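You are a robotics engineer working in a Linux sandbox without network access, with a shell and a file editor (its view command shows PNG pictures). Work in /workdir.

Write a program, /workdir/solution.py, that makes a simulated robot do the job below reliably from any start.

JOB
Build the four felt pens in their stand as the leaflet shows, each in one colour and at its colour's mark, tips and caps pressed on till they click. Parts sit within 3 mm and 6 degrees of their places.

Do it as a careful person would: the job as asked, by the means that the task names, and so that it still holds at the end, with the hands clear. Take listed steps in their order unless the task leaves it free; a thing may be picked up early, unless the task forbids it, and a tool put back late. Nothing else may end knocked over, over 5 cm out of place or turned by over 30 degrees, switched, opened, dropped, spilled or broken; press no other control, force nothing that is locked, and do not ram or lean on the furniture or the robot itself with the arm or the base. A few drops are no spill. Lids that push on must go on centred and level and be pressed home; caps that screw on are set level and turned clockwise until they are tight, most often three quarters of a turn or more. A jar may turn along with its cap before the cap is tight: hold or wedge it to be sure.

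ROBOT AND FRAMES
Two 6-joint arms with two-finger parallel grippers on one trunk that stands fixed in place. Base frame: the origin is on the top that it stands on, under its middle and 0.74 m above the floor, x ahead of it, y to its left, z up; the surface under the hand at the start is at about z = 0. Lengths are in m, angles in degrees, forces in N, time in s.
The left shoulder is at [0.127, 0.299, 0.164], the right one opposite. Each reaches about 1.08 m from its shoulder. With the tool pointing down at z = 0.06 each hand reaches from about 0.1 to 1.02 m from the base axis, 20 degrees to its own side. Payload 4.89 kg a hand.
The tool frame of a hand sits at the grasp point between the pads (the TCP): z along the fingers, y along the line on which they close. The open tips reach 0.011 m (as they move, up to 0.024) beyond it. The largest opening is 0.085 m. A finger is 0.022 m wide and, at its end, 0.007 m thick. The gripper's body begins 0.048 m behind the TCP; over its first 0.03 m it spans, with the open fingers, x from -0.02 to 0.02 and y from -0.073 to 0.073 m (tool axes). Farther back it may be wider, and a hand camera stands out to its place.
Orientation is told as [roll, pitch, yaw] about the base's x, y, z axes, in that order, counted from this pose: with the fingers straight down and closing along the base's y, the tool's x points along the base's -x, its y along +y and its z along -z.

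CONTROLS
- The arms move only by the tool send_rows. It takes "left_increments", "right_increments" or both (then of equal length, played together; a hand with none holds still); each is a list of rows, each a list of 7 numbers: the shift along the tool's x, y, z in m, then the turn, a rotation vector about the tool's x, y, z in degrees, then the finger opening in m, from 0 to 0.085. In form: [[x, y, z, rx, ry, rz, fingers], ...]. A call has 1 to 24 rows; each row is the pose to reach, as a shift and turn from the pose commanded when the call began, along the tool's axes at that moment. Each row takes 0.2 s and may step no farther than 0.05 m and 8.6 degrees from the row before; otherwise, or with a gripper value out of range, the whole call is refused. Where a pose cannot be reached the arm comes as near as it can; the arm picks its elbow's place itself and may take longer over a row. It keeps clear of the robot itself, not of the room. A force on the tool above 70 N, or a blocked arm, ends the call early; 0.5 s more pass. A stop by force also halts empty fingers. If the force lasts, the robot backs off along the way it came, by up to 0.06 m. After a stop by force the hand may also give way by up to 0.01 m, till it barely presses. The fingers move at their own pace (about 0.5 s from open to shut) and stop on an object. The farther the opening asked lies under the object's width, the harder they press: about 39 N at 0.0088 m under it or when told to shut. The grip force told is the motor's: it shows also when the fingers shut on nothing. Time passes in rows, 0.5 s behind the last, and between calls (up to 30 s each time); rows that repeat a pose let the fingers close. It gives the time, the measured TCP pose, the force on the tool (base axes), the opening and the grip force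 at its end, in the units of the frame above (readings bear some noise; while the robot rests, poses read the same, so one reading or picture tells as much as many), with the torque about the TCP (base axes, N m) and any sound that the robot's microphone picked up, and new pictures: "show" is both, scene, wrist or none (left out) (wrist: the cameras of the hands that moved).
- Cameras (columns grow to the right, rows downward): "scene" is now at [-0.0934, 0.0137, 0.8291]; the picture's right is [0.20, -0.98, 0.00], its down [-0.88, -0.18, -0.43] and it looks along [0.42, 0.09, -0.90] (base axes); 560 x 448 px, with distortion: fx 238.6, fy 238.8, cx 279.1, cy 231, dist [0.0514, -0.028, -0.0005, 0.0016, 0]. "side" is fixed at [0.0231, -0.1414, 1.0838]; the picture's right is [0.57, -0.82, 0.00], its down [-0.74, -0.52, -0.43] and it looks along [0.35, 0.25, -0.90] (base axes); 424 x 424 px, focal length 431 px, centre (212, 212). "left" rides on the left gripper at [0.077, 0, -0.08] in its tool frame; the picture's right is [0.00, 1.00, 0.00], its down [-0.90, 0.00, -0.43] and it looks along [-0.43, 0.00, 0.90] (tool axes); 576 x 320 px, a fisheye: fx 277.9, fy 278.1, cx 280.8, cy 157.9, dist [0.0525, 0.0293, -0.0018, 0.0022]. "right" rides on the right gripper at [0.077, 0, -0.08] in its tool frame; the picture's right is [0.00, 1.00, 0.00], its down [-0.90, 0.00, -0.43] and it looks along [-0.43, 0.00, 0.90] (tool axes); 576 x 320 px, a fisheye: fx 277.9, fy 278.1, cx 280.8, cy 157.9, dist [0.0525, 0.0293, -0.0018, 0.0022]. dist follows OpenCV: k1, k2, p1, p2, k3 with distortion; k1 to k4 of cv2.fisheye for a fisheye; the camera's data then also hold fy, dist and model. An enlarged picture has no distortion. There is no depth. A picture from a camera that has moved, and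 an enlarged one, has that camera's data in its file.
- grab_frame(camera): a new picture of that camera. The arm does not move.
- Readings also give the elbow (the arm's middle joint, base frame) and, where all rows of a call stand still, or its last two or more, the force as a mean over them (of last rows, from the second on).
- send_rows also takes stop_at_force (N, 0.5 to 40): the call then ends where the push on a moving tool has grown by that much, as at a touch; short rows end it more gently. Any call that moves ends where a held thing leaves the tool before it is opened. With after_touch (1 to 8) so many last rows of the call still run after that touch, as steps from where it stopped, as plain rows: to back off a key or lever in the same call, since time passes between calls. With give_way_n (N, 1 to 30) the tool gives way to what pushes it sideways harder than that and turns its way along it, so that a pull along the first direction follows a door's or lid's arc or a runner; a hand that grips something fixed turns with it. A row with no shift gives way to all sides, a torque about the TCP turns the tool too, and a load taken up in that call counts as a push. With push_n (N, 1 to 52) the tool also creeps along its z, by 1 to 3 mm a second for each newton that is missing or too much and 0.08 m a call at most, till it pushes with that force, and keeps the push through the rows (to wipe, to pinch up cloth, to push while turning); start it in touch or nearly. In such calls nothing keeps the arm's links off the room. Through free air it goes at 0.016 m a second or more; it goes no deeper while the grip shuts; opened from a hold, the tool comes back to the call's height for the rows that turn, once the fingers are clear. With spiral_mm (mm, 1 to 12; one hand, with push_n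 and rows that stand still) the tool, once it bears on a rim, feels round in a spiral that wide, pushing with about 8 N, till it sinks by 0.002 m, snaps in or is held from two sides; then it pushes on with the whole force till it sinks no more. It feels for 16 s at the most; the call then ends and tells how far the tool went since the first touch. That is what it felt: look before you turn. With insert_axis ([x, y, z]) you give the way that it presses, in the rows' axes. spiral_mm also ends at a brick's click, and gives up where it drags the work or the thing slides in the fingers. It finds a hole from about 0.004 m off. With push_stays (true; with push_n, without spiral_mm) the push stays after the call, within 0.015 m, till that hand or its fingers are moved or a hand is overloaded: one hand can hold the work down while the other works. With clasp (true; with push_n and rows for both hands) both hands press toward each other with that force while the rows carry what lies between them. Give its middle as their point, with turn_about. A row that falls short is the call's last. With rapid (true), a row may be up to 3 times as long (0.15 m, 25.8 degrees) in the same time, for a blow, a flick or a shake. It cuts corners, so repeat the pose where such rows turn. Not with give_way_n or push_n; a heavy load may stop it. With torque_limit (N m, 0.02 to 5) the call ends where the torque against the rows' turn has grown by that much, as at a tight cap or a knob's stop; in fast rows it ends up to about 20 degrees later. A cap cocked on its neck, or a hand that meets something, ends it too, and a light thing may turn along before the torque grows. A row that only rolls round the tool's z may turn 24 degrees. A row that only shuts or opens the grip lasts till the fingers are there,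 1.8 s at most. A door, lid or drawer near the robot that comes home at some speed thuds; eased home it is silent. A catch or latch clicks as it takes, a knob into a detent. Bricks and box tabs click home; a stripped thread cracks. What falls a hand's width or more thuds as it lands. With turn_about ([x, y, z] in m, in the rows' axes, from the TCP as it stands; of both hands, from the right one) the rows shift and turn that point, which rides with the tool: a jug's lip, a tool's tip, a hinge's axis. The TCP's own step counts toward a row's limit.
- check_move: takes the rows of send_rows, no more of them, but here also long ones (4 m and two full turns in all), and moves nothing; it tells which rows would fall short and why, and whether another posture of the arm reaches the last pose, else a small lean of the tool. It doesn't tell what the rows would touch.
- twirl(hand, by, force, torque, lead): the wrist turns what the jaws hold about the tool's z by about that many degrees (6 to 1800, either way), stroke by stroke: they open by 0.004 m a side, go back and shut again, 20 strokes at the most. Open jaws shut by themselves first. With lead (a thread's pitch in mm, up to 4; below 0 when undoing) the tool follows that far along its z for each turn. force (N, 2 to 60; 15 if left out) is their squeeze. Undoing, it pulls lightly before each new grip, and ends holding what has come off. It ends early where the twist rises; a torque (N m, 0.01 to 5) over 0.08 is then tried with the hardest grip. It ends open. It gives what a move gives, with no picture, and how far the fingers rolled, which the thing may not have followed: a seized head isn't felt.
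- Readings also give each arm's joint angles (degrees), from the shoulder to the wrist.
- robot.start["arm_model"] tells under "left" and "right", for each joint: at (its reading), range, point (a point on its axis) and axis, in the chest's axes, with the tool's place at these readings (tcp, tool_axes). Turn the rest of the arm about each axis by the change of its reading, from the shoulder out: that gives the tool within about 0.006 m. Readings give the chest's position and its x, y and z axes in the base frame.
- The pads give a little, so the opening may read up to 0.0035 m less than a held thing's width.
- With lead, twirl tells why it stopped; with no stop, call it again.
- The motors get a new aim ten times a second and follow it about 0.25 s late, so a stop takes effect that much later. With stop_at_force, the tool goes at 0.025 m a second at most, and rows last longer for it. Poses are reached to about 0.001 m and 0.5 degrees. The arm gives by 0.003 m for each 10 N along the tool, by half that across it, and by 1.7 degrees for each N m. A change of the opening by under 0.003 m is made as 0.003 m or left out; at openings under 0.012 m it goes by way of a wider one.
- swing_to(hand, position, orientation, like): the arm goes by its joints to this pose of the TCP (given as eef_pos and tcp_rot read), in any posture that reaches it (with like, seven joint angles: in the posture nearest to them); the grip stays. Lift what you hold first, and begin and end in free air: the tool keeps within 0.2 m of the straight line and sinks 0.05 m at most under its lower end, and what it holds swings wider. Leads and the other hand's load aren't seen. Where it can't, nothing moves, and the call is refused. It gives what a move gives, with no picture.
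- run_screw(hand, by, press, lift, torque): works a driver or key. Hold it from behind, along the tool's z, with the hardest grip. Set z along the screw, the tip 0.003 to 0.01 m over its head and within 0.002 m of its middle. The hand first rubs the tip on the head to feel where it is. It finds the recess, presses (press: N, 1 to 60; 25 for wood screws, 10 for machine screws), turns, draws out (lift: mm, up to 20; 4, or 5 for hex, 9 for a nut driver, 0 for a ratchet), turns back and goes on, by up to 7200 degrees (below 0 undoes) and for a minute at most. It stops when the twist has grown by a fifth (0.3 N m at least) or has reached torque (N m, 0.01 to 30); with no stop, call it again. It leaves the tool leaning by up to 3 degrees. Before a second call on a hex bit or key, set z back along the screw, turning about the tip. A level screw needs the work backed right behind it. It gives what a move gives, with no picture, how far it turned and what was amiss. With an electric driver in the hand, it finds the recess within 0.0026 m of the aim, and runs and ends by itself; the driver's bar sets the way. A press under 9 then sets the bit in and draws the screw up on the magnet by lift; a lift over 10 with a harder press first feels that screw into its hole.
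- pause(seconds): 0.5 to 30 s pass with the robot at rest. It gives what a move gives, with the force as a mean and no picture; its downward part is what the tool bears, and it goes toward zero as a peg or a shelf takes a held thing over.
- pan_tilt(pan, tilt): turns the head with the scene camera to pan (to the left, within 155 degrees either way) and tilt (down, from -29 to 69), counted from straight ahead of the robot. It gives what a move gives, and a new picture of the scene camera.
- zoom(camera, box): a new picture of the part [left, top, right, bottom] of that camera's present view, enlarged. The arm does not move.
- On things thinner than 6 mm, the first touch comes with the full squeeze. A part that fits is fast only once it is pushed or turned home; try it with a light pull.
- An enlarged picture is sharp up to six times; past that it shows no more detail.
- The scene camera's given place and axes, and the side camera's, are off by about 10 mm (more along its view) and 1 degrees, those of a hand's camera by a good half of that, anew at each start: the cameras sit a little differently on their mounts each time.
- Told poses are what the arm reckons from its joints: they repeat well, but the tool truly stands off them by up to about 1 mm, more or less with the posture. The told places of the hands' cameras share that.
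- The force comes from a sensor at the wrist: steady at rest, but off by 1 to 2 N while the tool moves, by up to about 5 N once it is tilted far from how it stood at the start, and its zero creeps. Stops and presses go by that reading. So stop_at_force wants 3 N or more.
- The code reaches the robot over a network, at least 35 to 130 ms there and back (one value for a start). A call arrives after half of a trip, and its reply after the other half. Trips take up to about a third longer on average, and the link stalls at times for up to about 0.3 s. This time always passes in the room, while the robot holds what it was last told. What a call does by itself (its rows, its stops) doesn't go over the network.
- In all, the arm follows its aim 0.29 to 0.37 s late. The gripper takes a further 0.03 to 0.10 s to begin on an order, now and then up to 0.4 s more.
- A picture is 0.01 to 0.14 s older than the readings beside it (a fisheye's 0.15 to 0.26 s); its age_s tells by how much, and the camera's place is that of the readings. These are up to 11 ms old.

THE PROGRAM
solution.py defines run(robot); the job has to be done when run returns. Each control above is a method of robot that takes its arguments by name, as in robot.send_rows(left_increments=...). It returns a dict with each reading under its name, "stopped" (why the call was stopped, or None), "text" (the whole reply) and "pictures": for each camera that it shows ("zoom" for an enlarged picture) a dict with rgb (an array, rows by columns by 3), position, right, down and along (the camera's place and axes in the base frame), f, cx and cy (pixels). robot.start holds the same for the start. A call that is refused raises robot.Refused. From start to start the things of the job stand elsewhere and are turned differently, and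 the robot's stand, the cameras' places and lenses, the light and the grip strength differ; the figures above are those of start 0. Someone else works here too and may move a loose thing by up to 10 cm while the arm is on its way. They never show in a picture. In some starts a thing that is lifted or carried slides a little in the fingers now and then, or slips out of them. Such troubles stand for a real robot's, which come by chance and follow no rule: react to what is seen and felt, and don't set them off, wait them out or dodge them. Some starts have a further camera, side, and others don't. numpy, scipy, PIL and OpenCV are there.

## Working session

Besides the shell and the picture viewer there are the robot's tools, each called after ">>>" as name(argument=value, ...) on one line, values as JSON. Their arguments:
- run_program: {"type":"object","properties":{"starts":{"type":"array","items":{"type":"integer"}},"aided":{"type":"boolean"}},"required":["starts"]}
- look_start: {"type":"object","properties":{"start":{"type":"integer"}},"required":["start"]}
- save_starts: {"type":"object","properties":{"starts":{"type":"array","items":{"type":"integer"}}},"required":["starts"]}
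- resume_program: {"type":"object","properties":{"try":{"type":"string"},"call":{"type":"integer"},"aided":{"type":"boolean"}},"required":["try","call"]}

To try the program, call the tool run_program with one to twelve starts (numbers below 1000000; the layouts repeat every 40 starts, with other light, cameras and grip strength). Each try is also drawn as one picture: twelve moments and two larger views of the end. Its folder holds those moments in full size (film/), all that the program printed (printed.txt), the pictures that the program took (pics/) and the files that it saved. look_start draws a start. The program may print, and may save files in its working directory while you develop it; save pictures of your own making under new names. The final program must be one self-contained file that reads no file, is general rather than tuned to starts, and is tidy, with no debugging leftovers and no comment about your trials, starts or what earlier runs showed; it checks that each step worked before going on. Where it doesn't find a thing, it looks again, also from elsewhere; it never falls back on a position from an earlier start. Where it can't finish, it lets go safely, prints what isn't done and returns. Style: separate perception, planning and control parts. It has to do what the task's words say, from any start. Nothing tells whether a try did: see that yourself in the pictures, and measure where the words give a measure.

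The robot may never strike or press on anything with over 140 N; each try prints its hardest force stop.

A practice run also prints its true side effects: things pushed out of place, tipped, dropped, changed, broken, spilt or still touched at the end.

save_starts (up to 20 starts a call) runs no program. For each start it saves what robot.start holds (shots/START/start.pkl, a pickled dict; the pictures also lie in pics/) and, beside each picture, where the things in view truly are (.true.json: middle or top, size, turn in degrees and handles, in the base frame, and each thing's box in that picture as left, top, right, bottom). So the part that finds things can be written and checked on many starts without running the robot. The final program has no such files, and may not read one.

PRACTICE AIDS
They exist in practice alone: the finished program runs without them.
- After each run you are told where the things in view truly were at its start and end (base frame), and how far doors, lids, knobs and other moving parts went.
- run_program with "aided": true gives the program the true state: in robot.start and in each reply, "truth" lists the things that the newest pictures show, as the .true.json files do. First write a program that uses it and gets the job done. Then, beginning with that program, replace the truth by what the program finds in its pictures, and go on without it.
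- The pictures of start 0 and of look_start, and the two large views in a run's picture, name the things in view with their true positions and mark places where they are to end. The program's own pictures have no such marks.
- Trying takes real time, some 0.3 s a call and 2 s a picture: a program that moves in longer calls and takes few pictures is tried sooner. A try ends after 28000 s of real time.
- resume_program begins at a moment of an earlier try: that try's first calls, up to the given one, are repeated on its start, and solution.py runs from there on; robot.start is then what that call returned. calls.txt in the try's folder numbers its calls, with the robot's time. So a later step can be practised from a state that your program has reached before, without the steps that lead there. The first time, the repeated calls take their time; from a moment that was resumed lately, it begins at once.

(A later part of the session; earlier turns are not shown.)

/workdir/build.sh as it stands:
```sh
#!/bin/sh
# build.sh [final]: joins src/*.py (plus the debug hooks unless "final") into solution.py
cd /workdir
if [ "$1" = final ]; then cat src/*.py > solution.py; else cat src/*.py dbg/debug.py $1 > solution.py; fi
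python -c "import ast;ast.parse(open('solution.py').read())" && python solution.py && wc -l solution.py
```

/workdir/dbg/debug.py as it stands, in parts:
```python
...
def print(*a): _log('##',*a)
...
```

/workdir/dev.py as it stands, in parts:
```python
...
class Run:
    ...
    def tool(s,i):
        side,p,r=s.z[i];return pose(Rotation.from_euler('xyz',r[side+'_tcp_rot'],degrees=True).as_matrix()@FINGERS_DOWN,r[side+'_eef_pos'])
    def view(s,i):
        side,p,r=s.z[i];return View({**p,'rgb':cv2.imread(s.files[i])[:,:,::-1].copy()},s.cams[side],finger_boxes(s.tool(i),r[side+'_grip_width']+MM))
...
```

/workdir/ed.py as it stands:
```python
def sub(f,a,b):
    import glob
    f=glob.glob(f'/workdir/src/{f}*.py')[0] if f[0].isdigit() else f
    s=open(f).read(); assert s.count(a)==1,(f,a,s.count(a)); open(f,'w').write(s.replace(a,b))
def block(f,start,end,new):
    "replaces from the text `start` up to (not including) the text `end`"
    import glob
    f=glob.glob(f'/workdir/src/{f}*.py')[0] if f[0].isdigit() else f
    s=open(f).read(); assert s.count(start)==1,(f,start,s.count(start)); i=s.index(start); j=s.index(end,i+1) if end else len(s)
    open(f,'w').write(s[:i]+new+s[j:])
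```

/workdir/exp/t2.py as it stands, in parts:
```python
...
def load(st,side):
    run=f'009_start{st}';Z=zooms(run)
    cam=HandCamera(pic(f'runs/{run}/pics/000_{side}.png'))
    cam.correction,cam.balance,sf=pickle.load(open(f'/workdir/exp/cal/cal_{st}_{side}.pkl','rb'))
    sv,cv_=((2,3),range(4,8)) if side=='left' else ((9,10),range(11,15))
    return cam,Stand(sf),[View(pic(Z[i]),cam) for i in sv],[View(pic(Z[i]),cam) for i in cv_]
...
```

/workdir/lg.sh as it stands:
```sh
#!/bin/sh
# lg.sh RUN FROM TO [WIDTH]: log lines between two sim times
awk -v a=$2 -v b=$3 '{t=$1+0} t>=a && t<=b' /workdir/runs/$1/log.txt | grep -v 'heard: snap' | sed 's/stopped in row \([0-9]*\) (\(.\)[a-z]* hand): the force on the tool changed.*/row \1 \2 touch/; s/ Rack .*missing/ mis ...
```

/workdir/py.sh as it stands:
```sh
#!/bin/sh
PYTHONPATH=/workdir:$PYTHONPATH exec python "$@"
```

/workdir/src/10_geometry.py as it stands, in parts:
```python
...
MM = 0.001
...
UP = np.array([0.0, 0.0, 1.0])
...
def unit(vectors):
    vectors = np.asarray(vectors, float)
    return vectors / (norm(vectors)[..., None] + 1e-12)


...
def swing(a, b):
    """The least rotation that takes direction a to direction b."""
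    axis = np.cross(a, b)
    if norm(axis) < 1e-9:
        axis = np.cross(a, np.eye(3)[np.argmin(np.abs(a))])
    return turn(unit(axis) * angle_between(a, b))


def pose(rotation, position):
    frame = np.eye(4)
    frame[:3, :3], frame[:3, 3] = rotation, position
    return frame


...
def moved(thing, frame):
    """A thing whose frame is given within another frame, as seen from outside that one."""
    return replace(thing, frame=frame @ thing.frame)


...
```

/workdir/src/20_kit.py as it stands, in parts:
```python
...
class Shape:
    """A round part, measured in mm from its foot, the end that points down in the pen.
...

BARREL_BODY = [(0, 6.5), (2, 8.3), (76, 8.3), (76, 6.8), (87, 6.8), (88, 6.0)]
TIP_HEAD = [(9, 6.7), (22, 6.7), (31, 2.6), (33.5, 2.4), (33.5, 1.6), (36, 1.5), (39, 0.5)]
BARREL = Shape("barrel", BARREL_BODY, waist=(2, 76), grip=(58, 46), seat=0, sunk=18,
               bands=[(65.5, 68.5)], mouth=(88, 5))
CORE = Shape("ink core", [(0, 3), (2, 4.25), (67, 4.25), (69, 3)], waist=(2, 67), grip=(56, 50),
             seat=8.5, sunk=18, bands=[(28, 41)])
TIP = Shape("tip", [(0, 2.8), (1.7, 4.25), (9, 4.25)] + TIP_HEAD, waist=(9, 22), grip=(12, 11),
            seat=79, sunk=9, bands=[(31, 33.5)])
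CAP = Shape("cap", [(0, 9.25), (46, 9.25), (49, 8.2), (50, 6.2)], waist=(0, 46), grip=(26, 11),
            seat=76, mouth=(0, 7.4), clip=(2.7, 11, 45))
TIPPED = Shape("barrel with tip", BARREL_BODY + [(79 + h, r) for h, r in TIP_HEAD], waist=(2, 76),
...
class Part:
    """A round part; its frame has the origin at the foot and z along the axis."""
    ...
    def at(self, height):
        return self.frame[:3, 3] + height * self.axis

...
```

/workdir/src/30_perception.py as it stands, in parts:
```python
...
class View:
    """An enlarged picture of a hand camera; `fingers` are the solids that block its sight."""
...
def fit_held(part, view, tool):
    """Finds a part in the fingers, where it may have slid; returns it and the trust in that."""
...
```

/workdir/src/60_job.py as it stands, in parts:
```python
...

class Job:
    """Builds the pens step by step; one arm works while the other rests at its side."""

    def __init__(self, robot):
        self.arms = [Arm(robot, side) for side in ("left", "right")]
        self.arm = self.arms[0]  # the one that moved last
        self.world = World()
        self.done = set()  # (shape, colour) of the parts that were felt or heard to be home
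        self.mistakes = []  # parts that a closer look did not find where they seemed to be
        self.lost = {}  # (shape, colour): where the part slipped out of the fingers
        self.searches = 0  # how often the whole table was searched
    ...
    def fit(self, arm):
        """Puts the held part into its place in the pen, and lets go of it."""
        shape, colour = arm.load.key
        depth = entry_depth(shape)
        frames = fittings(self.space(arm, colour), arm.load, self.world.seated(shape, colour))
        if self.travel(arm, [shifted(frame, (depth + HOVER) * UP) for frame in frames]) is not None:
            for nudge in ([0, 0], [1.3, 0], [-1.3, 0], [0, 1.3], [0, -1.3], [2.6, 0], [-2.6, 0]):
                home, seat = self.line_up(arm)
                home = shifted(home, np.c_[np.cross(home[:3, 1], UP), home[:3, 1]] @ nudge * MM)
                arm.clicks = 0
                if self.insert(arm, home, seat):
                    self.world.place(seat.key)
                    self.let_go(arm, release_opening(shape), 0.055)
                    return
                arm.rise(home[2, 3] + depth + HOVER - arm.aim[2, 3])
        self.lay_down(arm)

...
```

```bash
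cd /workdir && sed -n 330,560p src/30_perception.py
```

```text
def is_supported(shape, middles, axes, blocks, slack=3 * MM):
    """For many poses of a part: whether it stands on something or lies with both halves on it."""
    heights = np.linspace(0, shape.length, 11)
    under = unit(axes * axes[:, 2:] - UP)[:, None] * shape.radius_at(heights)[:, None]
    belly = middles[:, None] + (heights - shape.length / 2)[:, None] * axes[:, None] + under
    gaps = belly[..., 2] - ground_height(belly, blocks, -2 * MM)
    reach = belly[..., 2] - ground_height(belly, blocks, 3 * MM)
    halves = np.sort([reach[:, :6].min(1), reach[:, 5:].min(1)], axis=0)
    return (gaps.min(1) > -slack) & (np.where(np.abs(axes[:, 2]) > 0.95, *halves) < slack)


def contour_match(shape, middles, axes, view):
    """For many poses of a part: how much of its rough contour lies near edges of the picture."""
    sight = unit(middles - view.eye)
    side = unit(np.cross(sight, axes))
    ahead, steep = np.cross(side, sight), np.abs((sight * axes).sum(1))[:, None]
    flank = np.sqrt(1 - np.minimum(steep ** 2, 1)) * shape.length / 9
    marks = [(middles + (height - shape.length / 2) * axes + sign * shape.radius_at(height) * side,
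              sign * side * flank)
             for height in np.linspace(0.06, 0.9, 9) * shape.length for sign in (-1, 1)]
    for (sign, radius), angle in itertools.product(zip((-1, 1), shape.radii[[2, -3]]),
                                                   np.arange(18, 180, 36) * DEG):
        across, out = np.cos(angle) * side, sign * np.sin(angle) * ahead
        marks.append((middles + sign * shape.length / 2 * axes + radius * (across + steep * out),
                      radius * (steep * across + out)))
    points, normals = (np.stack(half, 1) for half in zip(*marks))
    inner, outer = (points + sign * 1.5 * MM * unit(normals) for sign in (-1, 1))
    contrast = norm(view.sample(view.shades, inner) - view.sample(view.shades, outer))
    evidence = ramp(contrast, 0.5, 3.5) * (0.3 + 0.7 * view.sample(view.likeness["plastic"], inner))
    return (evidence * norm(normals)).sum(1) / norm(normals).sum(1)


def rough_scores(shape, middles, axes, views):
    """How well many poses of a part match the views that show them."""
    spine = middles[:, None] + np.linspace(-0.35, 0.2, 4)[:, None] * shape.length * axes[:, None]
    total, count = np.zeros(len(middles)), np.full(len(middles), 0.1)
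    for view in views:
        shown = view.frames(spine).all(1) & view.sees(middles)
        filled = shown & (view.sample(view.likeness["plastic"], spine).mean(1) > 0.7)
        if filled.any():
            total[filled] += contour_match(shape, middles[filled], axes[filled], view)
        count += shown
    return total / count


def loose_guesses(shape, views, blocks):
    """Distinct poses of parts of this shape outside their holders, the most promising first."""
    level = heading(np.arange(0, 360, 10) * DEG)
    leaning = np.vstack([unit(level + slope * UP) for slope in (-0.58, 0.58)])
    tops = (0, *(block.size[2] for block in blocks))
    rests = [(top + shape.radius, level) for top in tops]
    standing = np.array([UP, -UP])[shape.radii[[1, -2]] > 0.04 * shape.length]
    rests += [(top + shape.length / 2, standing) for top in tops if len(standing)]
    rests.append((0.02, leaning))
    found = [np.zeros((0, 7))]
    for height, directions in rests:
        plastic, _, points = top_map(views, "plastic", height)
        cells = points[cv2.erode(plastic, np.ones((2, 2), np.uint8)) > 0.7]
        cells = cells[(height - ground_height(cells, blocks, 4 * MM) < shape.length / 2 + MM)
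                      & (height > ground_height(cells, blocks, -4 * MM))]
        for batch in np.array_split(cells, len(cells) // 400 + 1):
            middles = np.repeat(batch, len(directions), axis=0)
            axes = np.tile(directions, (len(batch), 1))
            keep = is_supported(shape, middles, axes, blocks)
            if keep.any():
                scores = rough_scores(shape, middles[keep], axes[keep], views)
                found.append(np.c_[scores, middles[keep], axes[keep]][scores > 0.4])
    return best_poses(shape, np.vstack(found), 0.4 * shape.length, 120 * DEG)


def best_poses(shape, poses, spacing, spread):
    """Parts from rows of (score, middle, axis), best first, each well apart from better ones."""
    while len(poses):
        middle, axis = poses[poses[:, 0].argmax(), 1:].reshape(2, 3)
        yield Part(shape, "", pose(swing(UP, axis), middle - axis * shape.length / 2))
        apart = (norm(poses[:, 1:4] - middle) > spacing) | (poses[:, 4:] @ axis < np.cos(spread))
        poses = poses[apart]


def surface_samples(part, views, screens):
    """The colour and likeness to plastic where a part faces the cameras; its flanks mirror."""
    points, normals = part.shape.surface
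    points, normals = apply(part.frame, points), normals @ part.frame[:3, :3].T
    samples = [np.zeros((0, 5))]
    for view in views:
        facing = (unit(view.eye - points) * normals).sum(1)
        values = [view.sample(image, points[None])[0]
                  for image in (view.rgb, view.likeness["plastic"])]
        shown = (facing > 0.3) & view.sees(points, screens)
        samples.append(np.column_stack([facing, *values])[shown])
    samples = np.vstack(samples)
    samples = samples[np.argsort(-samples[:, 0])]
    samples = samples[:max(len(samples) // 3, np.count_nonzero(samples[:, 0] > 0.6))]
    return samples[:, 1:4], samples[:, 4]


def read_colour(part, views, screens):
    """The name of a part's colour, and how much its surface looks like such a part's, 0 to 1."""
    rgb, plastic = surface_samples(part, views, screens)
    if len(rgb) < 8:
        return "", 0.0
    red, green, blue = np.median(rgb.T / (rgb.sum(1) + 1), axis=1)
    leads = {"red": red - green - 0.17, "green": green - (red + blue) / 2 - 0.033,
             "blue": blue - max(red, green) - 0.055, "black": 0, "": min(red, green) - blue - 0.085}
    colour = max(leads, key=leads.get)
    white = band_brightness(part, views, screens) / (np.median(rgb.min(1)) + 1)
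    return colour, bool(colour) * ramp(plastic.mean(), 0.2, 0.7) * (1 + ramp(white, 1.15, 1.5)) / 2


def band_brightness(part, views, screens):
    """How bright a part's white band appears; infinite if no view faces one."""
    normals = heading(np.arange(0, 360, 15) * DEG) @ part.frame[:3, :3].T
    values = []
    for view, band in itertools.product(views, part.shape.bands):
        points = part.at(band.mean()) + part.shape.radius_at(band.mean()) * normals
        facing = (unit(view.eye - points) * normals).sum(1) > min(2.6 * MM / np.ptp(band), 0.85)
        points = points[facing & view.sees(points, screens)]
        if len(points):
            rings = points + np.linspace(-MM, MM, 5)[:, None, None] * part.axis
            values.extend(view.sample(view.rgb, rings).min(2).max(0))
    return np.median(values) if values else np.inf


def refine_part(part, views, blocks, reach=2 * MM):
    """Fits a resting part to the views; returns it, coloured, and a trust from 0 to 1."""
    screens = [block.solids[0] for block in blocks]
    if part.upright:
        slack = (3, 3, 1, 1, 1, 1)
    else:
        slack = (3, 3, 2, 8, 8, 8) if len(views) > 1 else (3, 3, 0.3, 1, 1, 8)
    part, support = fit_outline(part, views, slack, reach, screens)
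    colour, look = read_colour(part, views, screens)
    if part.upright:
        likely = any(slot.shape is part.shape and slot.is_under(part.middle)
                     for block in blocks for slot in block.slots)
    else:
        likely = is_supported(part.shape, part.middle[None], part.axis[None], blocks)[0]
    return replace(part, colour=colour), float(support * look * (1 if likely else 0.8))


def polish(part, trust, views, blocks):
    """Fits a doubtful part anew from poses around it, as its shadow may have misled the fit."""
    best = part, trust
    if trust < FULL_TRUST and not part.upright:
        shifts = np.array(list(itertools.product(range(-6, 7), range(-6, 7), [0]))) * MM
        spun = [turn(angle * DEG * UP) @ part.axis for angle in range(-15, 16, 5)]
        middles = np.repeat(part.middle + shifts, len(spun), axis=0)
        axes = np.tile(spun, (len(shifts), 1))
        poses = np.c_[rough_scores(part.shape, middles, axes, views), middles, axes]
        for guess in itertools.islice(best_poses(part.shape, poses, 2.1 * MM, 12 * DEG), 6):
            best = max(best, refine_part(guess, views, blocks), key=lambda sighting: sighting[1])
    return best


def fit_held(part, view, tool):
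    """Finds a part in the fingers, where it may have slid; returns it and the trust in that."""
    about = pose(tool[:3, :3], apply(tool, 0.018 * UP))
    best = part, 0.0
    for x, z, tilt in sorted(itertools.product((0, -4, 4), (0, 4, -4, 8, 12), (0, -10, 10)),
                             key=lambda slide: norm(np.array(slide) * [2, 1, 0.6])):
        frame = turned(part.frame, turn(tilt * DEG * tool[:3, 1]), about[:3, 3])
        guess = replace(part, frame=shifted(frame, tool[:3, :3] @ [x, 0, z] * MM))
        found, support = fit_outline(guess, [view], (1, 1, 2, 0.7, 3, 0.7), 2.5 * MM, about=about)
        if support > best[1] + 0.05:
            best = found, support
        if support > 0.7:
            break
    return best


def find_clip(cap, view):
    """The direction of an upright cap's clip, seen from straight above, or None.

    The clip shows as two flanks that mirror each other, and an outer end.
    """
    angles = np.arange(360) * DEG

    def ring(*shares):
        radii = CAP.radius + CAP.clip * np.array(shares)[:, None, None]
        return view.sample(view.shades, cap.at(0.88 * CAP.length) + radii * heading(angles)).mean(0)

    inner, outer = ring(0.35, 0.5, 0.65, 0.8), ring(1.3, 1.5)
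    slope = np.roll(inner, -2, axis=0) - np.roll(inner, 2, axis=0)
    flanks = -sum(np.roll(slope, k, axis=0) * np.roll(slope, -k, axis=0) for k in range(7, 14))
    end = norm(np.mean([np.roll(inner - outer, k, axis=0) for k in range(-8, 9)], axis=0))
    scores = np.cbrt(flanks.sum(1) * end)
    return angles[scores.argmax()] if scores.max() > 2.5 else None


def find_parts(shapes, views, blocks, known=()):
    """Searches the views for parts that lie about or stand in a holder, the surest first.

    `known` are solids of things that are not to be taken for such parts.
    """
    sightings = []

    def try_out(guesses, count):
        taken = [*known, *(solid for part, trust in sightings if trust > FULL_TRUST
                           for solid in part.solids)]
        for guess in itertools.islice((each for each in guesses if all(
                solid.distance(each.middle) > 0 for solid in taken)), count):
            part, trust = refine_part(guess, views, blocks)
            if 0.7 * LEAST_TRUST < trust < FULL_TRUST:
                part, trust = max((part, trust), refine_part(part, views, blocks, 3.5 * MM),
                                  key=lambda sighting: sighting[1])
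            sightings.append((part, trust))
            taken += part.solids if trust > FULL_TRUST else []

    try_out([part for block in blocks for part in block.slots if part.shape in shapes], None)
    for shape in sorted(shapes, key=lambda each: -each.radius):
        try_out(loose_guesses(shape, views, blocks), 20)
    return distinct([polish(part, trust, views, blocks)
                     for part, trust in distinct(sightings, 0.45 * LEAST_TRUST)], LEAST_TRUST)


def distinct(sightings, least_trust):
    """Those sightings, the surest first, that are trusted enough and overlap no surer one."""
    kept = []
    for part, trust in sorted(sightings, key=lambda sighting: -sighting[1]):
        if trust > least_trust and not any(part.overlaps(other) for other, _ in kept):
            kept.append((part, trust))
    return kept
```

```bash
cd /workdir && for s in 7 9; do echo == $s; awk '/ink core/ && /confirm/{exit} {print}' runs/022_start$s/log.txt | grep -E 'calib|confirm|pick|held|seat|insert|gap' | cut -d' ' -f1,3- | cut -c1-130 | head -42; done
```

```text
== 7
100s z14 calib 7 [318.1 6.0 29.7] [0.9 2.0 1.9] [0.49 -0.12 0.01]
158s z21 calib 7 [317.9 6.2 30.3] [-5.5 4.1 -9.0] [0.18 -0.03 -0.03]
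196s z22   confirm left red barrel [0.4 0.1 0.6] 0.87 tilt 0 open [28.6]
208s z22 pick True left red barrel w [16.3] [0.0 0.1 82.3][0.00 0.00 -1.00]
216s z23   held 0.75 foot [0.3 0.4 -2.2] tilt [0.4 -0.2 0.0]
216s z23   seat [311.4 32.6 4.3] stand 0.94 [-0.2 0.2 1.1]
221s z23 insert False red barrel off [0.2 0.4 26.7] F [-2.2 -0.1 0.3]
224s z24   held 0.71 foot [0.0 -0.2 -0.1] tilt [-0.1 0.0 0.0]
224s z24   seat [311.2 32.5 4.5] stand 0.96 [-0.2 -0.2 0.2]
228s z24 insert False red barrel off [-0.2 0.4 28.8] F [0.4 -0.3 0.7]
231s z25   held 0.73 foot [0.0 -0.0 0.2] tilt [-0.1 0.1 0.0]
231s z25   seat [311.2 32.6 4.5] stand 0.96 [-0.1 0.1 0.0]
238s z25 insert True red barrel off [0.1 -0.6 2.5] F [0.1 -0.5 0.2]
251s z26   gap [-1.0] F [-0.2 -0.4 0.6] stand 0.94 [-0.0 0.0 0.0]
258s z27   confirm left green barrel [0.1 0.5 0.9] 0.85 tilt 0 open [28.6]
269s z27 pick True left green barrel w [16.0] [-0.4 -0.3 82.2][0.00 0.00 -1.00]
274s z28   held 0.69 foot [0.3 0.3 -1.9] tilt [0.6 -0.2 -0.0]
274s z28   seat [284.1 77.0 4.5] stand 0.97 [0.3 0.1 0.0]
279s z28 insert False green barrel off [0.2 0.1 27.8] F [0.3 0.0 0.0]
282s z29   held 0.68 foot [0.4 0.2 0.4] tilt [-0.1 0.4 0.0]
282s z29   seat [284.4 77.1 4.5] stand 0.98 [0.1 0.1 -0.1]
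287s z29 insert False green barrel off [-0.2 -0.2 28.6] F [0.3 -0.2 0.5]
290s z30   held 0.71 foot [0.0 0.0 0.1] tilt [-0.1 0.1 0.0]
290s z30   seat [284.5 77.0 4.5] stand 0.98 [0.1 -0.2 0.1]
296s z30 insert False green barrel off [0.2 0.6 20.3] F [0.1 0.5 0.3]
299s z31   held 0.72 foot [0.2 0.2 0.0] tilt [-0.1 0.2 0.0]
299s z31   seat [284.6 77.0 4.5] stand 0.98 [0.1 0.1 -0.0]
303s z31 insert False green barrel off [-0.3 0.1 28.2] F [0.6 -0.4 0.3]
306s z32   held 0.68 foot [-0.1 0.2 -0.2] tilt [-0.0 0.0 0.0]
306s z32   seat [284.4 77.2 4.5] stand 0.97 [-0.2 0.1 -0.0]
310s z32 insert False green barrel off [0.2 -0.0 27.0] F [0.3 -0.4 -0.3]
314s z33   held 0.71 foot [0.5 0.1 -0.3] tilt [-0.3 0.4 0.0]
314s z33   seat [284.3 76.8 4.5] stand 0.99 [0.0 -0.3 0.1]
318s z33 insert False green barrel off [-0.1 0.2 28.7] F [0.3 0.1 0.4]
321s z34   held 0.73 foot [0.1 0.2 0.3] tilt [-0.0 0.1 0.0]
321s z34   seat [284.2 77.0 4.7] stand 0.98 [-0.1 0.2 0.2]
327s z34 insert True green barrel off [0.6 -0.5 2.1] F [-0.5 0.9 3.5]
340s z35   gap [-0.7] F [0.2 -0.2 0.9] stand 0.89 [-0.0 -0.3 -0.2]
346s z36   confirm left blue barrel [0.2 0.8 1.3] 0.91 tilt 0 open [28.6]
358s z36 pick True left blue barrel w [16.0] [-0.5 -0.2 82.1][0.00 -0.00 -1.00]
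366s z37   held 0.75 foot [-0.2 0.8 -3.7] tilt [0.1 -0.5 0.0]
366s z37   seat [365.8 -56.2 4.4] stand 0.91 [-0.3 -0.1 -0.4]
== 9
103s z14 calib 7 [272.9 118.0 29.7] [-2.8 -3.9 1.0] [0.06 -0.14 -0.13]
161s z21 calib 7 [273.5 118.9 30.5] [1.7 -1.9 -2.7] [-0.25 -0.51 -0.27]
197s z22   confirm left red barrel [-0.0 1.5 1.4] 0.83 tilt 0 open [28.6]
210s z22 pick True left red barrel w [16.1] [-0.1 -0.4 82.3][0.00 0.00 -1.00]
217s z23   held 0.78 foot [-1.0 -0.0 -0.3] tilt [0.7 -0.1 0.0]
217s z23   seat [277.6 145.8 4.6] stand 0.95 [-0.2 0.2 -0.2]
222s z23 insert False red barrel off [0.1 -0.4 26.0] F [-1.7 0.1 0.6]
225s z24   held 0.79 foot [0.1 0.4 -0.0] tilt [-0.1 0.3 0.0]
225s z24   seat [277.7 145.9 4.4] stand 0.94 [0.1 0.1 -0.1]
230s z24 insert False red barrel off [0.4 0.4 27.4] F [-1.4 -0.4 0.8]
233s z25   held 0.76 foot [0.3 -0.1 0.2] tilt [-0.1 0.1 0.0]
233s z25   seat [277.8 146.0 4.4] stand 0.94 [0.0 0.1 -0.0]
239s z25 insert True red barrel off [0.1 -0.0 1.5] F [-1.6 -0.3 2.9]
253s z26   gap [-0.9] F [-0.5 -0.3 1.4] stand 0.93 [0.2 -0.4 0.1]
260s z27   confirm left green barrel [-0.0 -0.8 -0.4] 0.65 tilt 0 open [28.6]
273s z27 pick True left green barrel w [16.1] [-0.5 0.1 82.1][0.00 -0.00 -1.00]
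278s z28   held 0.80 foot [1.9 0.2 -1.3] tilt [0.8 0.3 0.0]
278s z28   seat [270.7 197.6 4.8] stand 0.91 [-0.1 0.5 0.3]
284s z28 insert True green barrel off [0.5 0.3 0.6] F [-1.0 -0.2 1.7]
299s z29   gap [-0.6] F [-1.3 -0.3 0.9] stand 0.89 [-0.1 -0.2 -0.4]
307s z30   confirm left blue barrel [0.1 1.7 1.9] 0.89 tilt 0 open [28.6]
319s z30 pick True left blue barrel w [16.1] [-0.1 -0.7 82.1][0.00 0.00 -1.00]
327s z31   held 0.81 foot [-0.2 0.5 -0.1] tilt [0.8 0.1 0.0]
327s z31   seat [292.1 43.0 4.4] stand 0.95 [-0.2 0.0 0.1]
332s z31 insert False blue barrel off [0.1 -0.2 26.5] F [-1.6 0.0 0.2]
335s z32   held 0.80 foot [0.6 0.6 -0.4] tilt [-0.3 0.7 0.0]
335s z32   seat [292.1 42.9 4.5] stand 0.95 [0.1 -0.1 0.1]
340s z32 insert False blue barrel off [-0.1 -0.3 28.1] F [-0.8 -0.8 0.7]
343s z33   held 0.77 foot [-0.2 -0.3 0.5] tilt [-0.0 0.1 0.0]
343s z33   seat [292.2 42.8 4.4] stand 0.95 [0.0 -0.0 -0.1]
350s z33 insert True blue barrel off [-0.0 -0.4 1.3] F [-2.0 0.3 3.6]
363s z34   gap [-0.3] F [-1.7 -0.2 1.5] stand 0.89 [0.2 -0.0 -0.3]
370s z35   confirm left black barrel [0.2 1.4 1.2] 0.90 tilt 0 open [28.6]
383s z35 pick True left black barrel w [16.1] [-0.4 -0.4 82.4][0.00 0.00 -1.00]
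388s z36   held 0.77 foot [-0.4 0.5 -0.5] tilt [0.7 0.1 0.0]
388s z36   seat [285.2 94.2 4.6] stand 0.94 [0.1 -0.1 0.5]
393s z36 insert False black barrel off [-0.1 0.2 26.0] F [-1.2 -0.2 -0.4]
396s z37   held 0.77 foot [0.8 0.3 0.2] tilt [-0.3 0.4 0.0]
396s z37   seat [285.1 94.7 4.8] stand 0.93 [-0.1 0.5 0.1]
401s z37 insert False black barrel off [-0.8 -0.1 27.3] F [-1.4 -0.5 1.0]
404s z38   held 0.76 foot [-0.4 -0.2 -0.1] tilt [-0.0 -0.0 0.0]
404s z38   seat [285.0 94.2 4.9] stand 0.94 [-0.1 -0.4 0.1]
```

```bash
cd /workdir && cat > exp/ins.py <<'EOF'
import sys,glob,re,numpy as np,collections
V=lambda l:[np.array(x.split(),float) for x in re.findall(r'\[(.*?)\]',l)]
R=collections.defaultdict(list)
for f in sorted(g for a in sys.argv[1:] for g in glob.glob(f'runs/{a}*/log.txt')):
    for l in open(f):
        if '  confirm' in l: conf=V(l)[0];held=[];offs=[];side=l.split()[4]
        if '  held' in l: held.append(np.r_[V(l)[0],V(l)[1]])
        if ' insert ' in l:
            offs.append(V(l)[0][2]);w=l.split()
            if w[4]=='True': R[w[6]].append((f[5:-8],w[5],side,len(offs),conf,held[0],np.sum(held,0),offs,V(l)[1][2]))
np.set_printoptions(precision=2,suppress=True,linewidth=160)
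for k,v in R.items():
    print(k,len(v),'tries',sorted(collections.Counter(x[3] for x in v).items()))
    for n,i in(('conf',4),('held first',5),('held sum',6)):
        a=np.array([x[i] for x in v]);print('  ',n,np.median(a,0),'mad',1.48*np.median(abs(a-np.median(a,0)),0))
    print('   final off',np.percentile([x[7][-1] for x in v],[5,25,50,75,95]))
    if k in('barrel','ink'):
        for c in('red','green','blue','black'): print('    ',c,'dz',np.median([x[5][2] for x in v if x[1]==c]),'conf',np.median([x[4][2] for x in v if x[1]==c]),'tries',np.mean([x[3] for x in v if x[1]==c]).round(1))
        e=np.array([x[4][2]-x[5][2] for x in v]);n=np.array([x[3] for x in v])
        for lo,hi in((-9,-2),(-2,-1),(-1,0),(0,1),(1,2),(2,3),(3,9)):
            m=(e>=lo)&(e<hi);print('     depth err',lo,hi,m.sum(),'first-try',(n[m]==1).sum())
EOF
python exp/ins.py 021 022
```

```text
barrel 88 tries [(1, 46), (3, 40), (7, 2)]
   conf [-0.1  1.   1.2] mad [0.3  0.59 0.3 ]
   held first [ 0.3  0.  -0.5  0.1 -0.1  0. ] mad [0.74 0.74 0.59 0.44 0.15 0.  ]
   held sum [ 0.6   0.   -0.55  0.1   0.    0.  ] mad [0.96 0.89 0.67 0.3  0.3  0.  ]
   final off [ 1.    1.3   1.7   2.9  19.59]
     red dz -0.45 conf 1.1 tries 2.1
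     green dz -0.65 conf 0.9 tries 2.0
     blue dz -0.30000000000000004 conf 1.3 tries 1.9
     black dz -0.55 conf 1.15 tries 2.2
     depth err -9 -2 0 first-try 0
     depth err -2 -1 0 first-try 0
     depth err -1 0 0 first-try 0
     depth err 0 1 9 first-try 6
     depth err 1 2 54 first-try 31
     depth err 2 3 21 first-try 7
     depth err 3 9 4 first-try 2
ink 88 tries [(1, 88)]
   conf [0.  0.1 0.8] mad [0.59 0.59 0.44]
   held first [0.4  0.   0.1  0.   0.05 0.  ] mad [1.04 0.89 0.59 0.59 0.22 0.  ]
   held sum [0.4  0.   0.1  0.   0.05 0.  ] mad [1.04 0.89 0.59 0.59 0.22 0.  ]
   final off [24.97 26.08 27.2  28.8  29.7 ]
     red dz -0.25 conf 0.75 tries 1.0
     green dz 0.2 conf 0.9 tries 1.0
     blue dz -0.45 conf 0.8 tries 1.0
     black dz 0.2 conf 0.9 tries 1.0
     depth err -9 -2 0 first-try 0
     depth err -2 -1 0 first-try 0
     depth err -1 0 7 first-try 7
     depth err 0 1 41 first-try 41
     depth err 1 2 31 first-try 31
     depth err 2 3 9 first-try 9
     depth err 3 9 0 first-try 0
tip 83 tries [(1, 83)]
   conf [-0.1  0.   0. ] mad [0.44 0.44 0.  ]
   held first [0.3 0.  0.  0.  0.3 0. ] mad [0.44 0.59 0.74 0.15 0.59 0.15]
   held sum [0.3 0.  0.  0.  0.3 0. ] mad [0.44 0.59 0.74 0.15 0.59 0.15]
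   final off [-1.19 -0.3   0.3   0.8   1.79]
cap 80 tries [(1, 79), (2, 1)]
   conf [0.1 0.1 0. ] mad [0.44 0.44 0.  ]
   held first [ 0.75 -0.5  -0.5   0.    0.7   0.  ] mad [0.89 0.74 0.89 0.15 0.81 0.15]
   held sum [ 0.75 -0.5  -0.5   0.    0.7   0.  ] mad [0.89 0.74 0.89 0.15 0.81 0.15]
   final off [0.7  1.08 1.3  1.6  2.5 ]
```

```bash
cd /workdir && cat > exp/t33.py <<'EOF'
from dev import *
V=lambda l:[np.array(x.split(),float) for x in re.findall(r'\[(.*?)\]',l)]
import os
if not os.path.exists('/tmp/barrels.pkl'):
  C=[]
  for f in sorted(glob.glob('runs/022*/log.txt')+glob.glob('runs/021*/log.txt')):
    name=f.split('/')[1];R=None
    for l in open(f):
        if '  confirm' in l: conf=V(l)[0];first=True;isb='barrel' in l;n=0
        if 'pick True' in l: foot=V(l)[1]
        if '  held' in l and first and isb:
            first=False;R=R or Run(name);z=int(l.split()[2][1:]);v=R.view(z);C.append([name,z,v.picture,v.camera,v.fingers,R.tool(z),foot+[0,0,conf[2]],0])
        if ' insert ' in l and isb: C[-1][-1]+=1
  pickle.dump(C,open('/tmp/barrels.pkl','wb'))
C=pickle.load(open('/tmp/barrels.pkl','rb'))
np.set_printoptions(precision=2)
VS=[View(*c[2:5]) for c in C]
for r,neck,c0 in ((8.3,6.8,6.5),(8.4,6.8,6.6),(8.5,6.8,6.7),(8.5,7,6.7),(8.5,7,7.5),(8.6,7,6.8)):
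    sh=Shape('barrel',[(0,c0),(2,r),(76,r),(76,neck),(87,neck),(88,neck-.8)],waist=(2,76),grip=(58,46),seat=0,bands=[(65.5,68.5)],mouth=(88,5))
    o=[]
    for c,v in zip(C,VS):
        t=c[5];p=moved(Part(sh,'',pose(np.diag([-1.,1,-1]),np.array([0,0,c[6][2]])*MM)),t)
        q,s=fit_held(p,v,t);o.append([*(q.at(0)-p.at(0))@t[:3,:3]*1e3,*(q.at(70*MM)-p.at(70*MM))@t[:3,:3]*1e3,s,c[7]])
    o=np.array(o);print(r,neck,c0,np.median(o,0)[:7],o.std(0)[:6],'| x foot ok/miss',o[o[:,7]==1,0].mean().round(2),o[o[:,7]>1,0].mean().round(2))
EOF
OMP_NUM_THREADS=1 ./py.sh exp/t33.py
```

```text
8.3 6.8 6.5 [ 0.2  -0.32 -1.5   0.41 -0.07 -1.5   0.8 ] [0.97 0.65 0.78 0.85 0.85 0.78] | x foot ok/miss 0.18 0.17
8.4 6.8 6.6 [-0.09 -0.26 -1.2   0.08 -0.09 -1.2   0.79] [1.01 0.64 0.67 0.9  0.85 0.67] | x foot ok/miss -0.08 -0.11
8.5 6.8 6.7 [-0.47 -0.25 -0.68 -0.54 -0.09 -0.68  0.79] [1.04 0.64 0.62 0.95 0.85 0.62] | x foot ok/miss -0.45 -0.5
8.5 7 6.7 [-0.7  -0.26 -0.13 -0.84 -0.11 -0.13  0.8 ] [1.04 0.64 0.67 0.94 0.86 0.67] | x foot ok/miss -0.64 -0.68
8.5 7 7.5 [-0.7  -0.26 -0.13 -0.84 -0.11 -0.13  0.8 ] [1.04 0.64 0.67 0.94 0.86 0.67] | x foot ok/miss -0.64 -0.68
8.6 7 6.8 [-1.   -0.26  0.38 -1.33 -0.12  0.39  0.8 ] [1.06 0.64 0.64 0.98 0.86 0.64] | x foot ok/miss -0.99 -1.04
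```

```bash
cd /workdir && cat > exp/t34.py <<'EOF'
from dev import *
V=lambda l:[np.array(x.split(),float) for x in re.findall(r'\[(.*?)\]',l)]
import os
if not os.path.exists('/tmp/held.pkl'):
  C=[]
  for f in sorted(glob.glob('runs/022*/log.txt')):
    name=f.split('/')[1];R=None
    for l in open(f):
        if '  confirm' in l: conf=V(l)[0];first=True;kind=l.split()[6]
        if 'pick True' in l: w,foot,axis=V(l)
        if '  held' in l and first:
            first=False;R=R or Run(name);z=int(l.split()[2][1:]);v=R.view(z);C.append([kind,z,v.picture,v.camera,v.fingers,R.tool(z),foot+[0,0,conf[2]],unit(axis),w[0]])
  pickle.dump(C,open('/tmp/held.pkl','wb'))
C=pickle.load(open('/tmp/held.pkl','rb'))
np.set_printoptions(precision=2)
import copy
for kind,S0,ds in (('ink',CORE,(0,.05,.1,.15)),('tip',TIP,(0,.05,.1,.2)),('cap',CAP,(0,.1,.15,.25)),('barrel',BARREL,(.2,))):
  cs=[c for c in C if c[0]==kind];VS=[View(*c[2:5]) for c in cs];print(kind,'grip',np.percentile([c[8] for c in cs],[10,50,90]))
  for d in ds:
    sh=copy.copy(S0);sh.radii=S0.radii+d*MM*(S0.radii>0);sh.radius=sh.radii.max();o=[]
    for c,v in zip(cs,VS):
        t=c[5];p=moved(Part(sh,'',pose(swing(UP,c[7]),c[6]*MM)),t)
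        q,s=fit_held(p,v,t);o.append([*(q.middle-p.middle)@t[:3,:3]*1e3,s])
    o=np.array(o);print('  ',d,np.median(o,0),o.std(0))
EOF
OMP_NUM_THREADS=1 ./py.sh exp/t34.py
```

```text
ink grip [8.4 8.4 8.5]
   0 [ 0.18  0.03 -0.86  0.84] [0.66 0.89 0.77 0.07]
   0.05 [-0.05  0.04 -0.61  0.85] [0.66 0.89 0.73 0.07]
   0.1 [-0.31  0.06 -0.28  0.84] [0.66 0.89 0.73 0.07]
   0.15 [-0.53  0.05  0.01  0.85] [0.66 0.89 0.72 0.06]
tip grip [13.2 13.3 13.7]
   0 [ 0.16 -0.08 -0.    0.8 ] [0.51 0.66 0.75 0.05]
   0.05 [ 0.01 -0.05  0.11  0.79] [0.68 0.66 0.73 0.05]
   0.1 [-0.05 -0.03  0.32  0.78] [0.75 0.67 0.69 0.06]
   0.2 [-0.34  0.01  0.71  0.74] [0.78 0.66 0.8  0.07]
cap grip [18.1  18.65 21.2 ]
   0 [ 0.71 -0.38 -0.63  0.9 ] [0.92 0.86 1.08 0.06]
   0.1 [ 0.5  -0.41 -0.3   0.9 ] [0.99 0.87 0.99 0.07]
   0.15 [ 0.38 -0.43 -0.21  0.9 ] [1.01 0.89 1.02 0.07]
   0.25 [ 0.27 -0.42  0.02  0.89] [1.07 0.89 1.04 0.07]
barrel grip [16.  16.3 16.4]
   0.2 [-0.96  0.17 -0.18  0.8 ] [0.89 0.72 0.71 0.04]
```

```bash
cd /workdir && sed -n 1,40p exp/bench.py && cat > /tmp/e2.py <<'EOF'
from ed import *
sub('20','[(0, 6.5), (2, 8.3), (76, 8.3), (76, 6.8), (87, 6.8), (88, 6.0)]','[(0, 6.7), (2, 8.5), (76, 8.5), (76, 7), (87, 7), (88, 6.2)]')
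sub('20','[(0, 3), (2, 4.25), (67, 4.25), (69, 3)]','[(0, 3.1), (2, 4.4), (67, 4.4), (69, 3.1)]')
sub('20','[(0, 9.25), (46, 9.25), (49, 8.2), (50, 6.2)]','[(0, 9.4), (46, 9.4), (49, 8.4), (50, 6.4)]')
sub('20','clip=(2.7, 11, 45)','clip=(2.6, 11, 45)')
sub('60','([0, 0], [1.3, 0], [-1.3, 0], [0, 1.3], [0, -1.3], [2.6, 0], [-2.6, 0])','NUDGES')
sub('60','@ nudge * MM)','@ nudge)')
sub('60','''

class Job:''','''
# Sideways shifts with which a part that caught on a rim is offered again.
NUDGES = 1.3 * MM * np.array([[0, 0], [-1, 0], [1, 0], [0, 1], [0, -1], [-1, 1], [1, -1], [-1, -1],
                              [1, 1], [-2, 0], [2, 0]])


class Job:''')
EOF
./py.sh /tmp/e2.py; sed -n 1,16p src/60_job.py; ./build.sh
```

```text
"survey benchmark: bench.py RUN..."
from dev import *
for run in sys.argv[1:]:
    R=Run(run);V=[R.view(i) for i in range(8)];t0=time.time()
    stand=find_stand(V);B=[stand,*find_holders(V,stand)];lf=find_leaflet(V)
    T=truth(int(run.split('start')[1]));out=[];ims=[]
    for W,sg in ((V[:4],1),(V[4:],-1)):
        for p,t in find_parts(STEPS,W,B,stand.prints+(lf.solids if lf else [])):
            if p.middle[1]*sg<-.06: continue
            d=min(norm(p.middle-x['centre']) for x in T if p.shape.name in x['name'])
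            out.append((STEPS.index(p.shape),f"{'' if d<.003 else '?' if d<.012 else '!'}{p.colour[::2][:2]}{'^' if p.upright else ''}{t*100:.0f}"))
    print(run,f'{time.time()-t0:.0f}s',*[STEPS[k].name[:3]+': '+' '.join(o for i,o in out if i==k) for k in range(4)],flush=True)
# ======================================================================================
# The job
# ======================================================================================

TRIES_PER_PART = 12
SHARED_STRIP = 0.07  # how far beyond the middle of the table an arm's survey is trusted
CONE_GAP, CONE_HEIGHT = 9 * MM, 27 * MM  # fingers this far apart bear on a tip at this height

# Sideways shifts with which a part that caught on a rim is offered again.
NUDGES = 1.3 * MM * np.array([[0, 0], [-1, 0], [1, 0], [0, 1], [0, -1], [-1, 1], [1, -1], [-1, -1],
                              [1, 1], [-2, 0], [2, 0]])


class Job:
    """Builds the pens step by step; one arm works while the other rests at its side."""

2339 solution.py
```

```bash
cd /workdir && grep -n '##' runs/022_start{9,10,12,17,15}/log.txt | cut -c1-150; grep -B8 'cannot get there' runs/022_start9/log.txt | cut -c1-140; grep -B7 'slipped' runs/022_start{10,12,17}/log.txt | cut -c15-170
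```

```text
runs/022_start9/log.txt:173:1177s c692 z81 ## Looking again, since the hand cannot get there.
runs/022_start9/log.txt:225:1734s c1020 z127 ## All four pens are built.
runs/022_start10/log.txt:110:673s c404 z54 ## Looking again, since the red tip is not where it was.
runs/022_start10/log.txt:144:924s c540 z72 ## Looking again, since the hand was stopped on its way.
runs/022_start10/log.txt:269:1876s c1099 z134 ## All four pens are built.
runs/022_start12/log.txt:198:1274s c779 z87 ## Looking again, since the hand was stopped on its way.
runs/022_start12/log.txt:233:1571s c965 z108 ## All four pens are built.
runs/022_start17/log.txt:195:1145s c708 z84 ## Looking again, since the hand was stopped on its way.
runs/022_start17/log.txt:274:1764s c1099 z129 ## All four pens are built.
runs/022_start15/log.txt:137:858s c491 z60 ## Looking again, since there is no room to take the blue tip.
runs/022_start15/log.txt:147:915s c531 z68 ## Looking again, since there is no room to take the blue tip.
runs/022_start15/log.txt:268:1828s c1076 z126 ## All four pens are built.
1133s c665 z78 DONE red cap 1
1133s c665 z78 inspect green cap [347.6 -127.6 40.4] yaw -140 pitch 89.8 moved [0.0 0.0 0.0]
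1142s c671 z79   confirm right green cap [0.2 0.1 0.4] 0.92 tilt 0 open [35.9]
1154s c678 z79 pick True right green cap w [18.3] [0.1 -0.8 50.4][0.00 0.00 -1.00]
1162s c683 z80   held 0.90 foot [0.9 0.2 -0.6] tilt [-0.0 0.7 0.0]
1162s c683 z80   seat [271.1 197.3 79.8] stand 0.86 [-0.1 0.1 -0.1] pen 0.84 [0.2 0.5 0.1]
1170s c686 z80 insert True green cap off [0.7 0.2 1.9] F [0.7 0.0 1.9]
1177s c692 z81   clip -155.7 green cap [270.7 197.3 105.7] yaw -85 pitch 89.9 0.76
1177s c692 z81 ## Looking again, since the hand cannot get there.
```

```bash
cd /workdir && for s in 10 12 17; do grep -B5 'stopped on its way' runs/022_start$s/log.txt | grep -v 'last fits' | cut -c1-160; echo; done; grep -B5 -m1 'stopped on its way' runs/021_start5/log.txt | cut -c1-160; ./lg.sh 022_start9 1177 1300 140; ./lg.sh 022_start15 850 1010 140 | head -20
```

```text
900s c527 z71 pick False left green tip w [23.3] None
910s c532 z72   confirm right green tip [-0.4 0.2 0.0] 0.93 tilt 23 open [17.1]
919s c537 z72 pick True right green tip w [13.7] [-22.4 -0.1 18.1][0.94 -0.00 0.34]
923s c539 z72   stop: stopped in row 17 (right hand): the held thing left the tool; the commanded pose is now the measured one
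923s c539 z72   heard: thud
924s c540 z72 ## Looking again, since the hand was stopped on its way.

1247s c763 z86 inspect blue cap [296.8 -290.0 41.3] yaw -175 pitch 89.9 moved [0.0 0.0 0.0]
1256s c769 z87   confirm right blue cap [-0.4 0.8 1.4] 0.97 tilt 0 open [35.9]
1268s c776 z87 pick True right blue cap w [20.3] [0.4 -0.3 50.0][0.00 -0.00 -1.00]
1273s c778 z87   stop: stopped in row 20 (right hand): the held thing left the tool; the commanded pose is now the measured one
1273s c778 z87   heard: thud
1274s c779 z87 ## Looking again, since the hand was stopped on its way.

1118s c693 z83 pick False right green cap w [85.3] None
1118s c693 z83 pick False left green cap w [22.9] None
1128s c698 z84   confirm right green cap [0.2 -0.3 -0.0] 0.98 tilt 0 open [56.0]
1138s c704 z84 pick True right green cap w [50.0] [5.1 25.1 15.6][0.00 -1.00 -0.03]
1144s c707 z84   stop: stopped in row 13 (right hand): the held thing left the tool; the commanded pose is now the measured one
1145s c708 z84 ## Looking again, since the hand was stopped on its way.

1432s c825 z97 inspect blue cap [322.9 -316.8 25.2] yaw -44 pitch 2.7 moved [-0.8 -0.2 0.8]
1442s c830 z98   confirm right blue cap [0.4 0.4 0.0] 0.95 tilt 42 open [27.6]
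1450s c834 z98 pick True right blue cap w [21.1] [17.1 0.4 42.5][-0.71 0.00 -0.70]
1457s c837 z98   stop: stopped in row 8 (right hand): the held thing left the tool; the commanded pose is now the measured one
1457s c837 z98   heard: thud
1458s c838 z98 ## Looking again, since the hand was stopped on its way.
1177s c692 z81   clip -155.7 green cap [270.7 197.3 105.7] yaw -85 pitch 89.9 0.76
1177s c692 z81 ## Looking again, since the hand cannot get there.
1177s c692 z81   last fits {'Stand': 0.96, 'Board': 0.98, 'Part': 0.95} green cap [270.7 197.3 105.7] yaw -85 pitch 89.9 0.76
1216s c714 z85   seen bla-cap:0.54
1216s c714 z85 stock Stand [273.6 118.7 0.7] -82.1 missing ['blue cap', 'black cap']
1226s c718 z86   clip -155.7 green cap [270.6 197.5 106.4] yaw 133 pitch 90.0 0.76
1249s c730 z87   clip -15.7 green cap [270.9 197.2 105.6] yaw -81 pitch 90.0 0.76
1271s c742 z88   clip 0.2 green cap [271.3 197.2 106.1] yaw 43 pitch 90.0 0.79
1283s c749 z89   stop: row 6 l touch
1284s c750 z89   gap [0.8] F [-1.0 -0.7 1.5] stand 0.78 [-0.2 0.2 0.1]
1295s c759 z89   press 1 zero 0.0 4.5/6 4.4/8 4.3/10 4.0/16 3.7/18 2.9/20 3.2/11 3.5/3 3.6/0
1300s c764 z90   clip 0.2 green cap [270.9 197.2 105.5] yaw 87 pitch 90.0 0.77
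1300s c764 z90 DONE green cap 1
854s c489 z60   press 1 zero 1.9 11.6/2 10.6/2 9.2/4 8.1/5 7.3/6 6.1/9 5.6/11 4.8/13 3.0/13 1.6/13 2.0/3 2.0/3 1.8/2
854s c489 z60 insert True green tip off [-0.1 -1.2 0.8] F [-0.4 0.9 2.5]
858s c491 z60 DONE green tip 1
858s c491 z60 inspect blue tip [283.7 -221.0 25.3] yaw -10 pitch 89.4 moved [0.0 0.0 0.0]
858s c491 z60 pick False right blue tip w [23.0] None
858s c491 z60 pick False left blue tip w [0.0] None
858s c491 z60 pick False right blue tip w [23.0] None
858s c491 z60 pick False left blue tip w [0.0] None
858s c491 z60 ## Looking again, since there is no room to take the blue tip.
858s c491 z60   last fits {'Stand': 0.93, 'Board': 0.84, 'Part': 0.96} green tip [282.3 -454.8 7.5] yaw 1 pitch -0.2 0.97
915s c531 z68   seen red-cap:0.97 blu-cap:0.95 bla-cap:0.90 red-tip:0.88 gre-cap:0.84 bla-tip:0.79 blu-tip:0.71
915s c531 z68   seen red-cap:0.99
915s c531 z68 stock Stand [265.8 21.9 -0.8] 11.7 missing []
915s c531 z68 inspect blue tip [283.8 -220.8 25.5] yaw -9 pitch 89.3 moved [0.0 0.0 0.0]
915s c531 z68 pick False right blue tip w [85.3] None
915s c531 z68 pick False left blue tip w [85.3] None
915s c531 z68 pick False right blue tip w [85.3] None
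915s c531 z68 pick False left blue tip w [85.3] None
915s c531 z68 ## Looking again, since there is no room to take the blue tip.
915s c531 z68   last fits {'Stand': 0.83, 'Board': 0.96, 'Part': 0.41} black tip [343.7 -188.3 7.1] yaw 169 pitch 0.4 0.25
```

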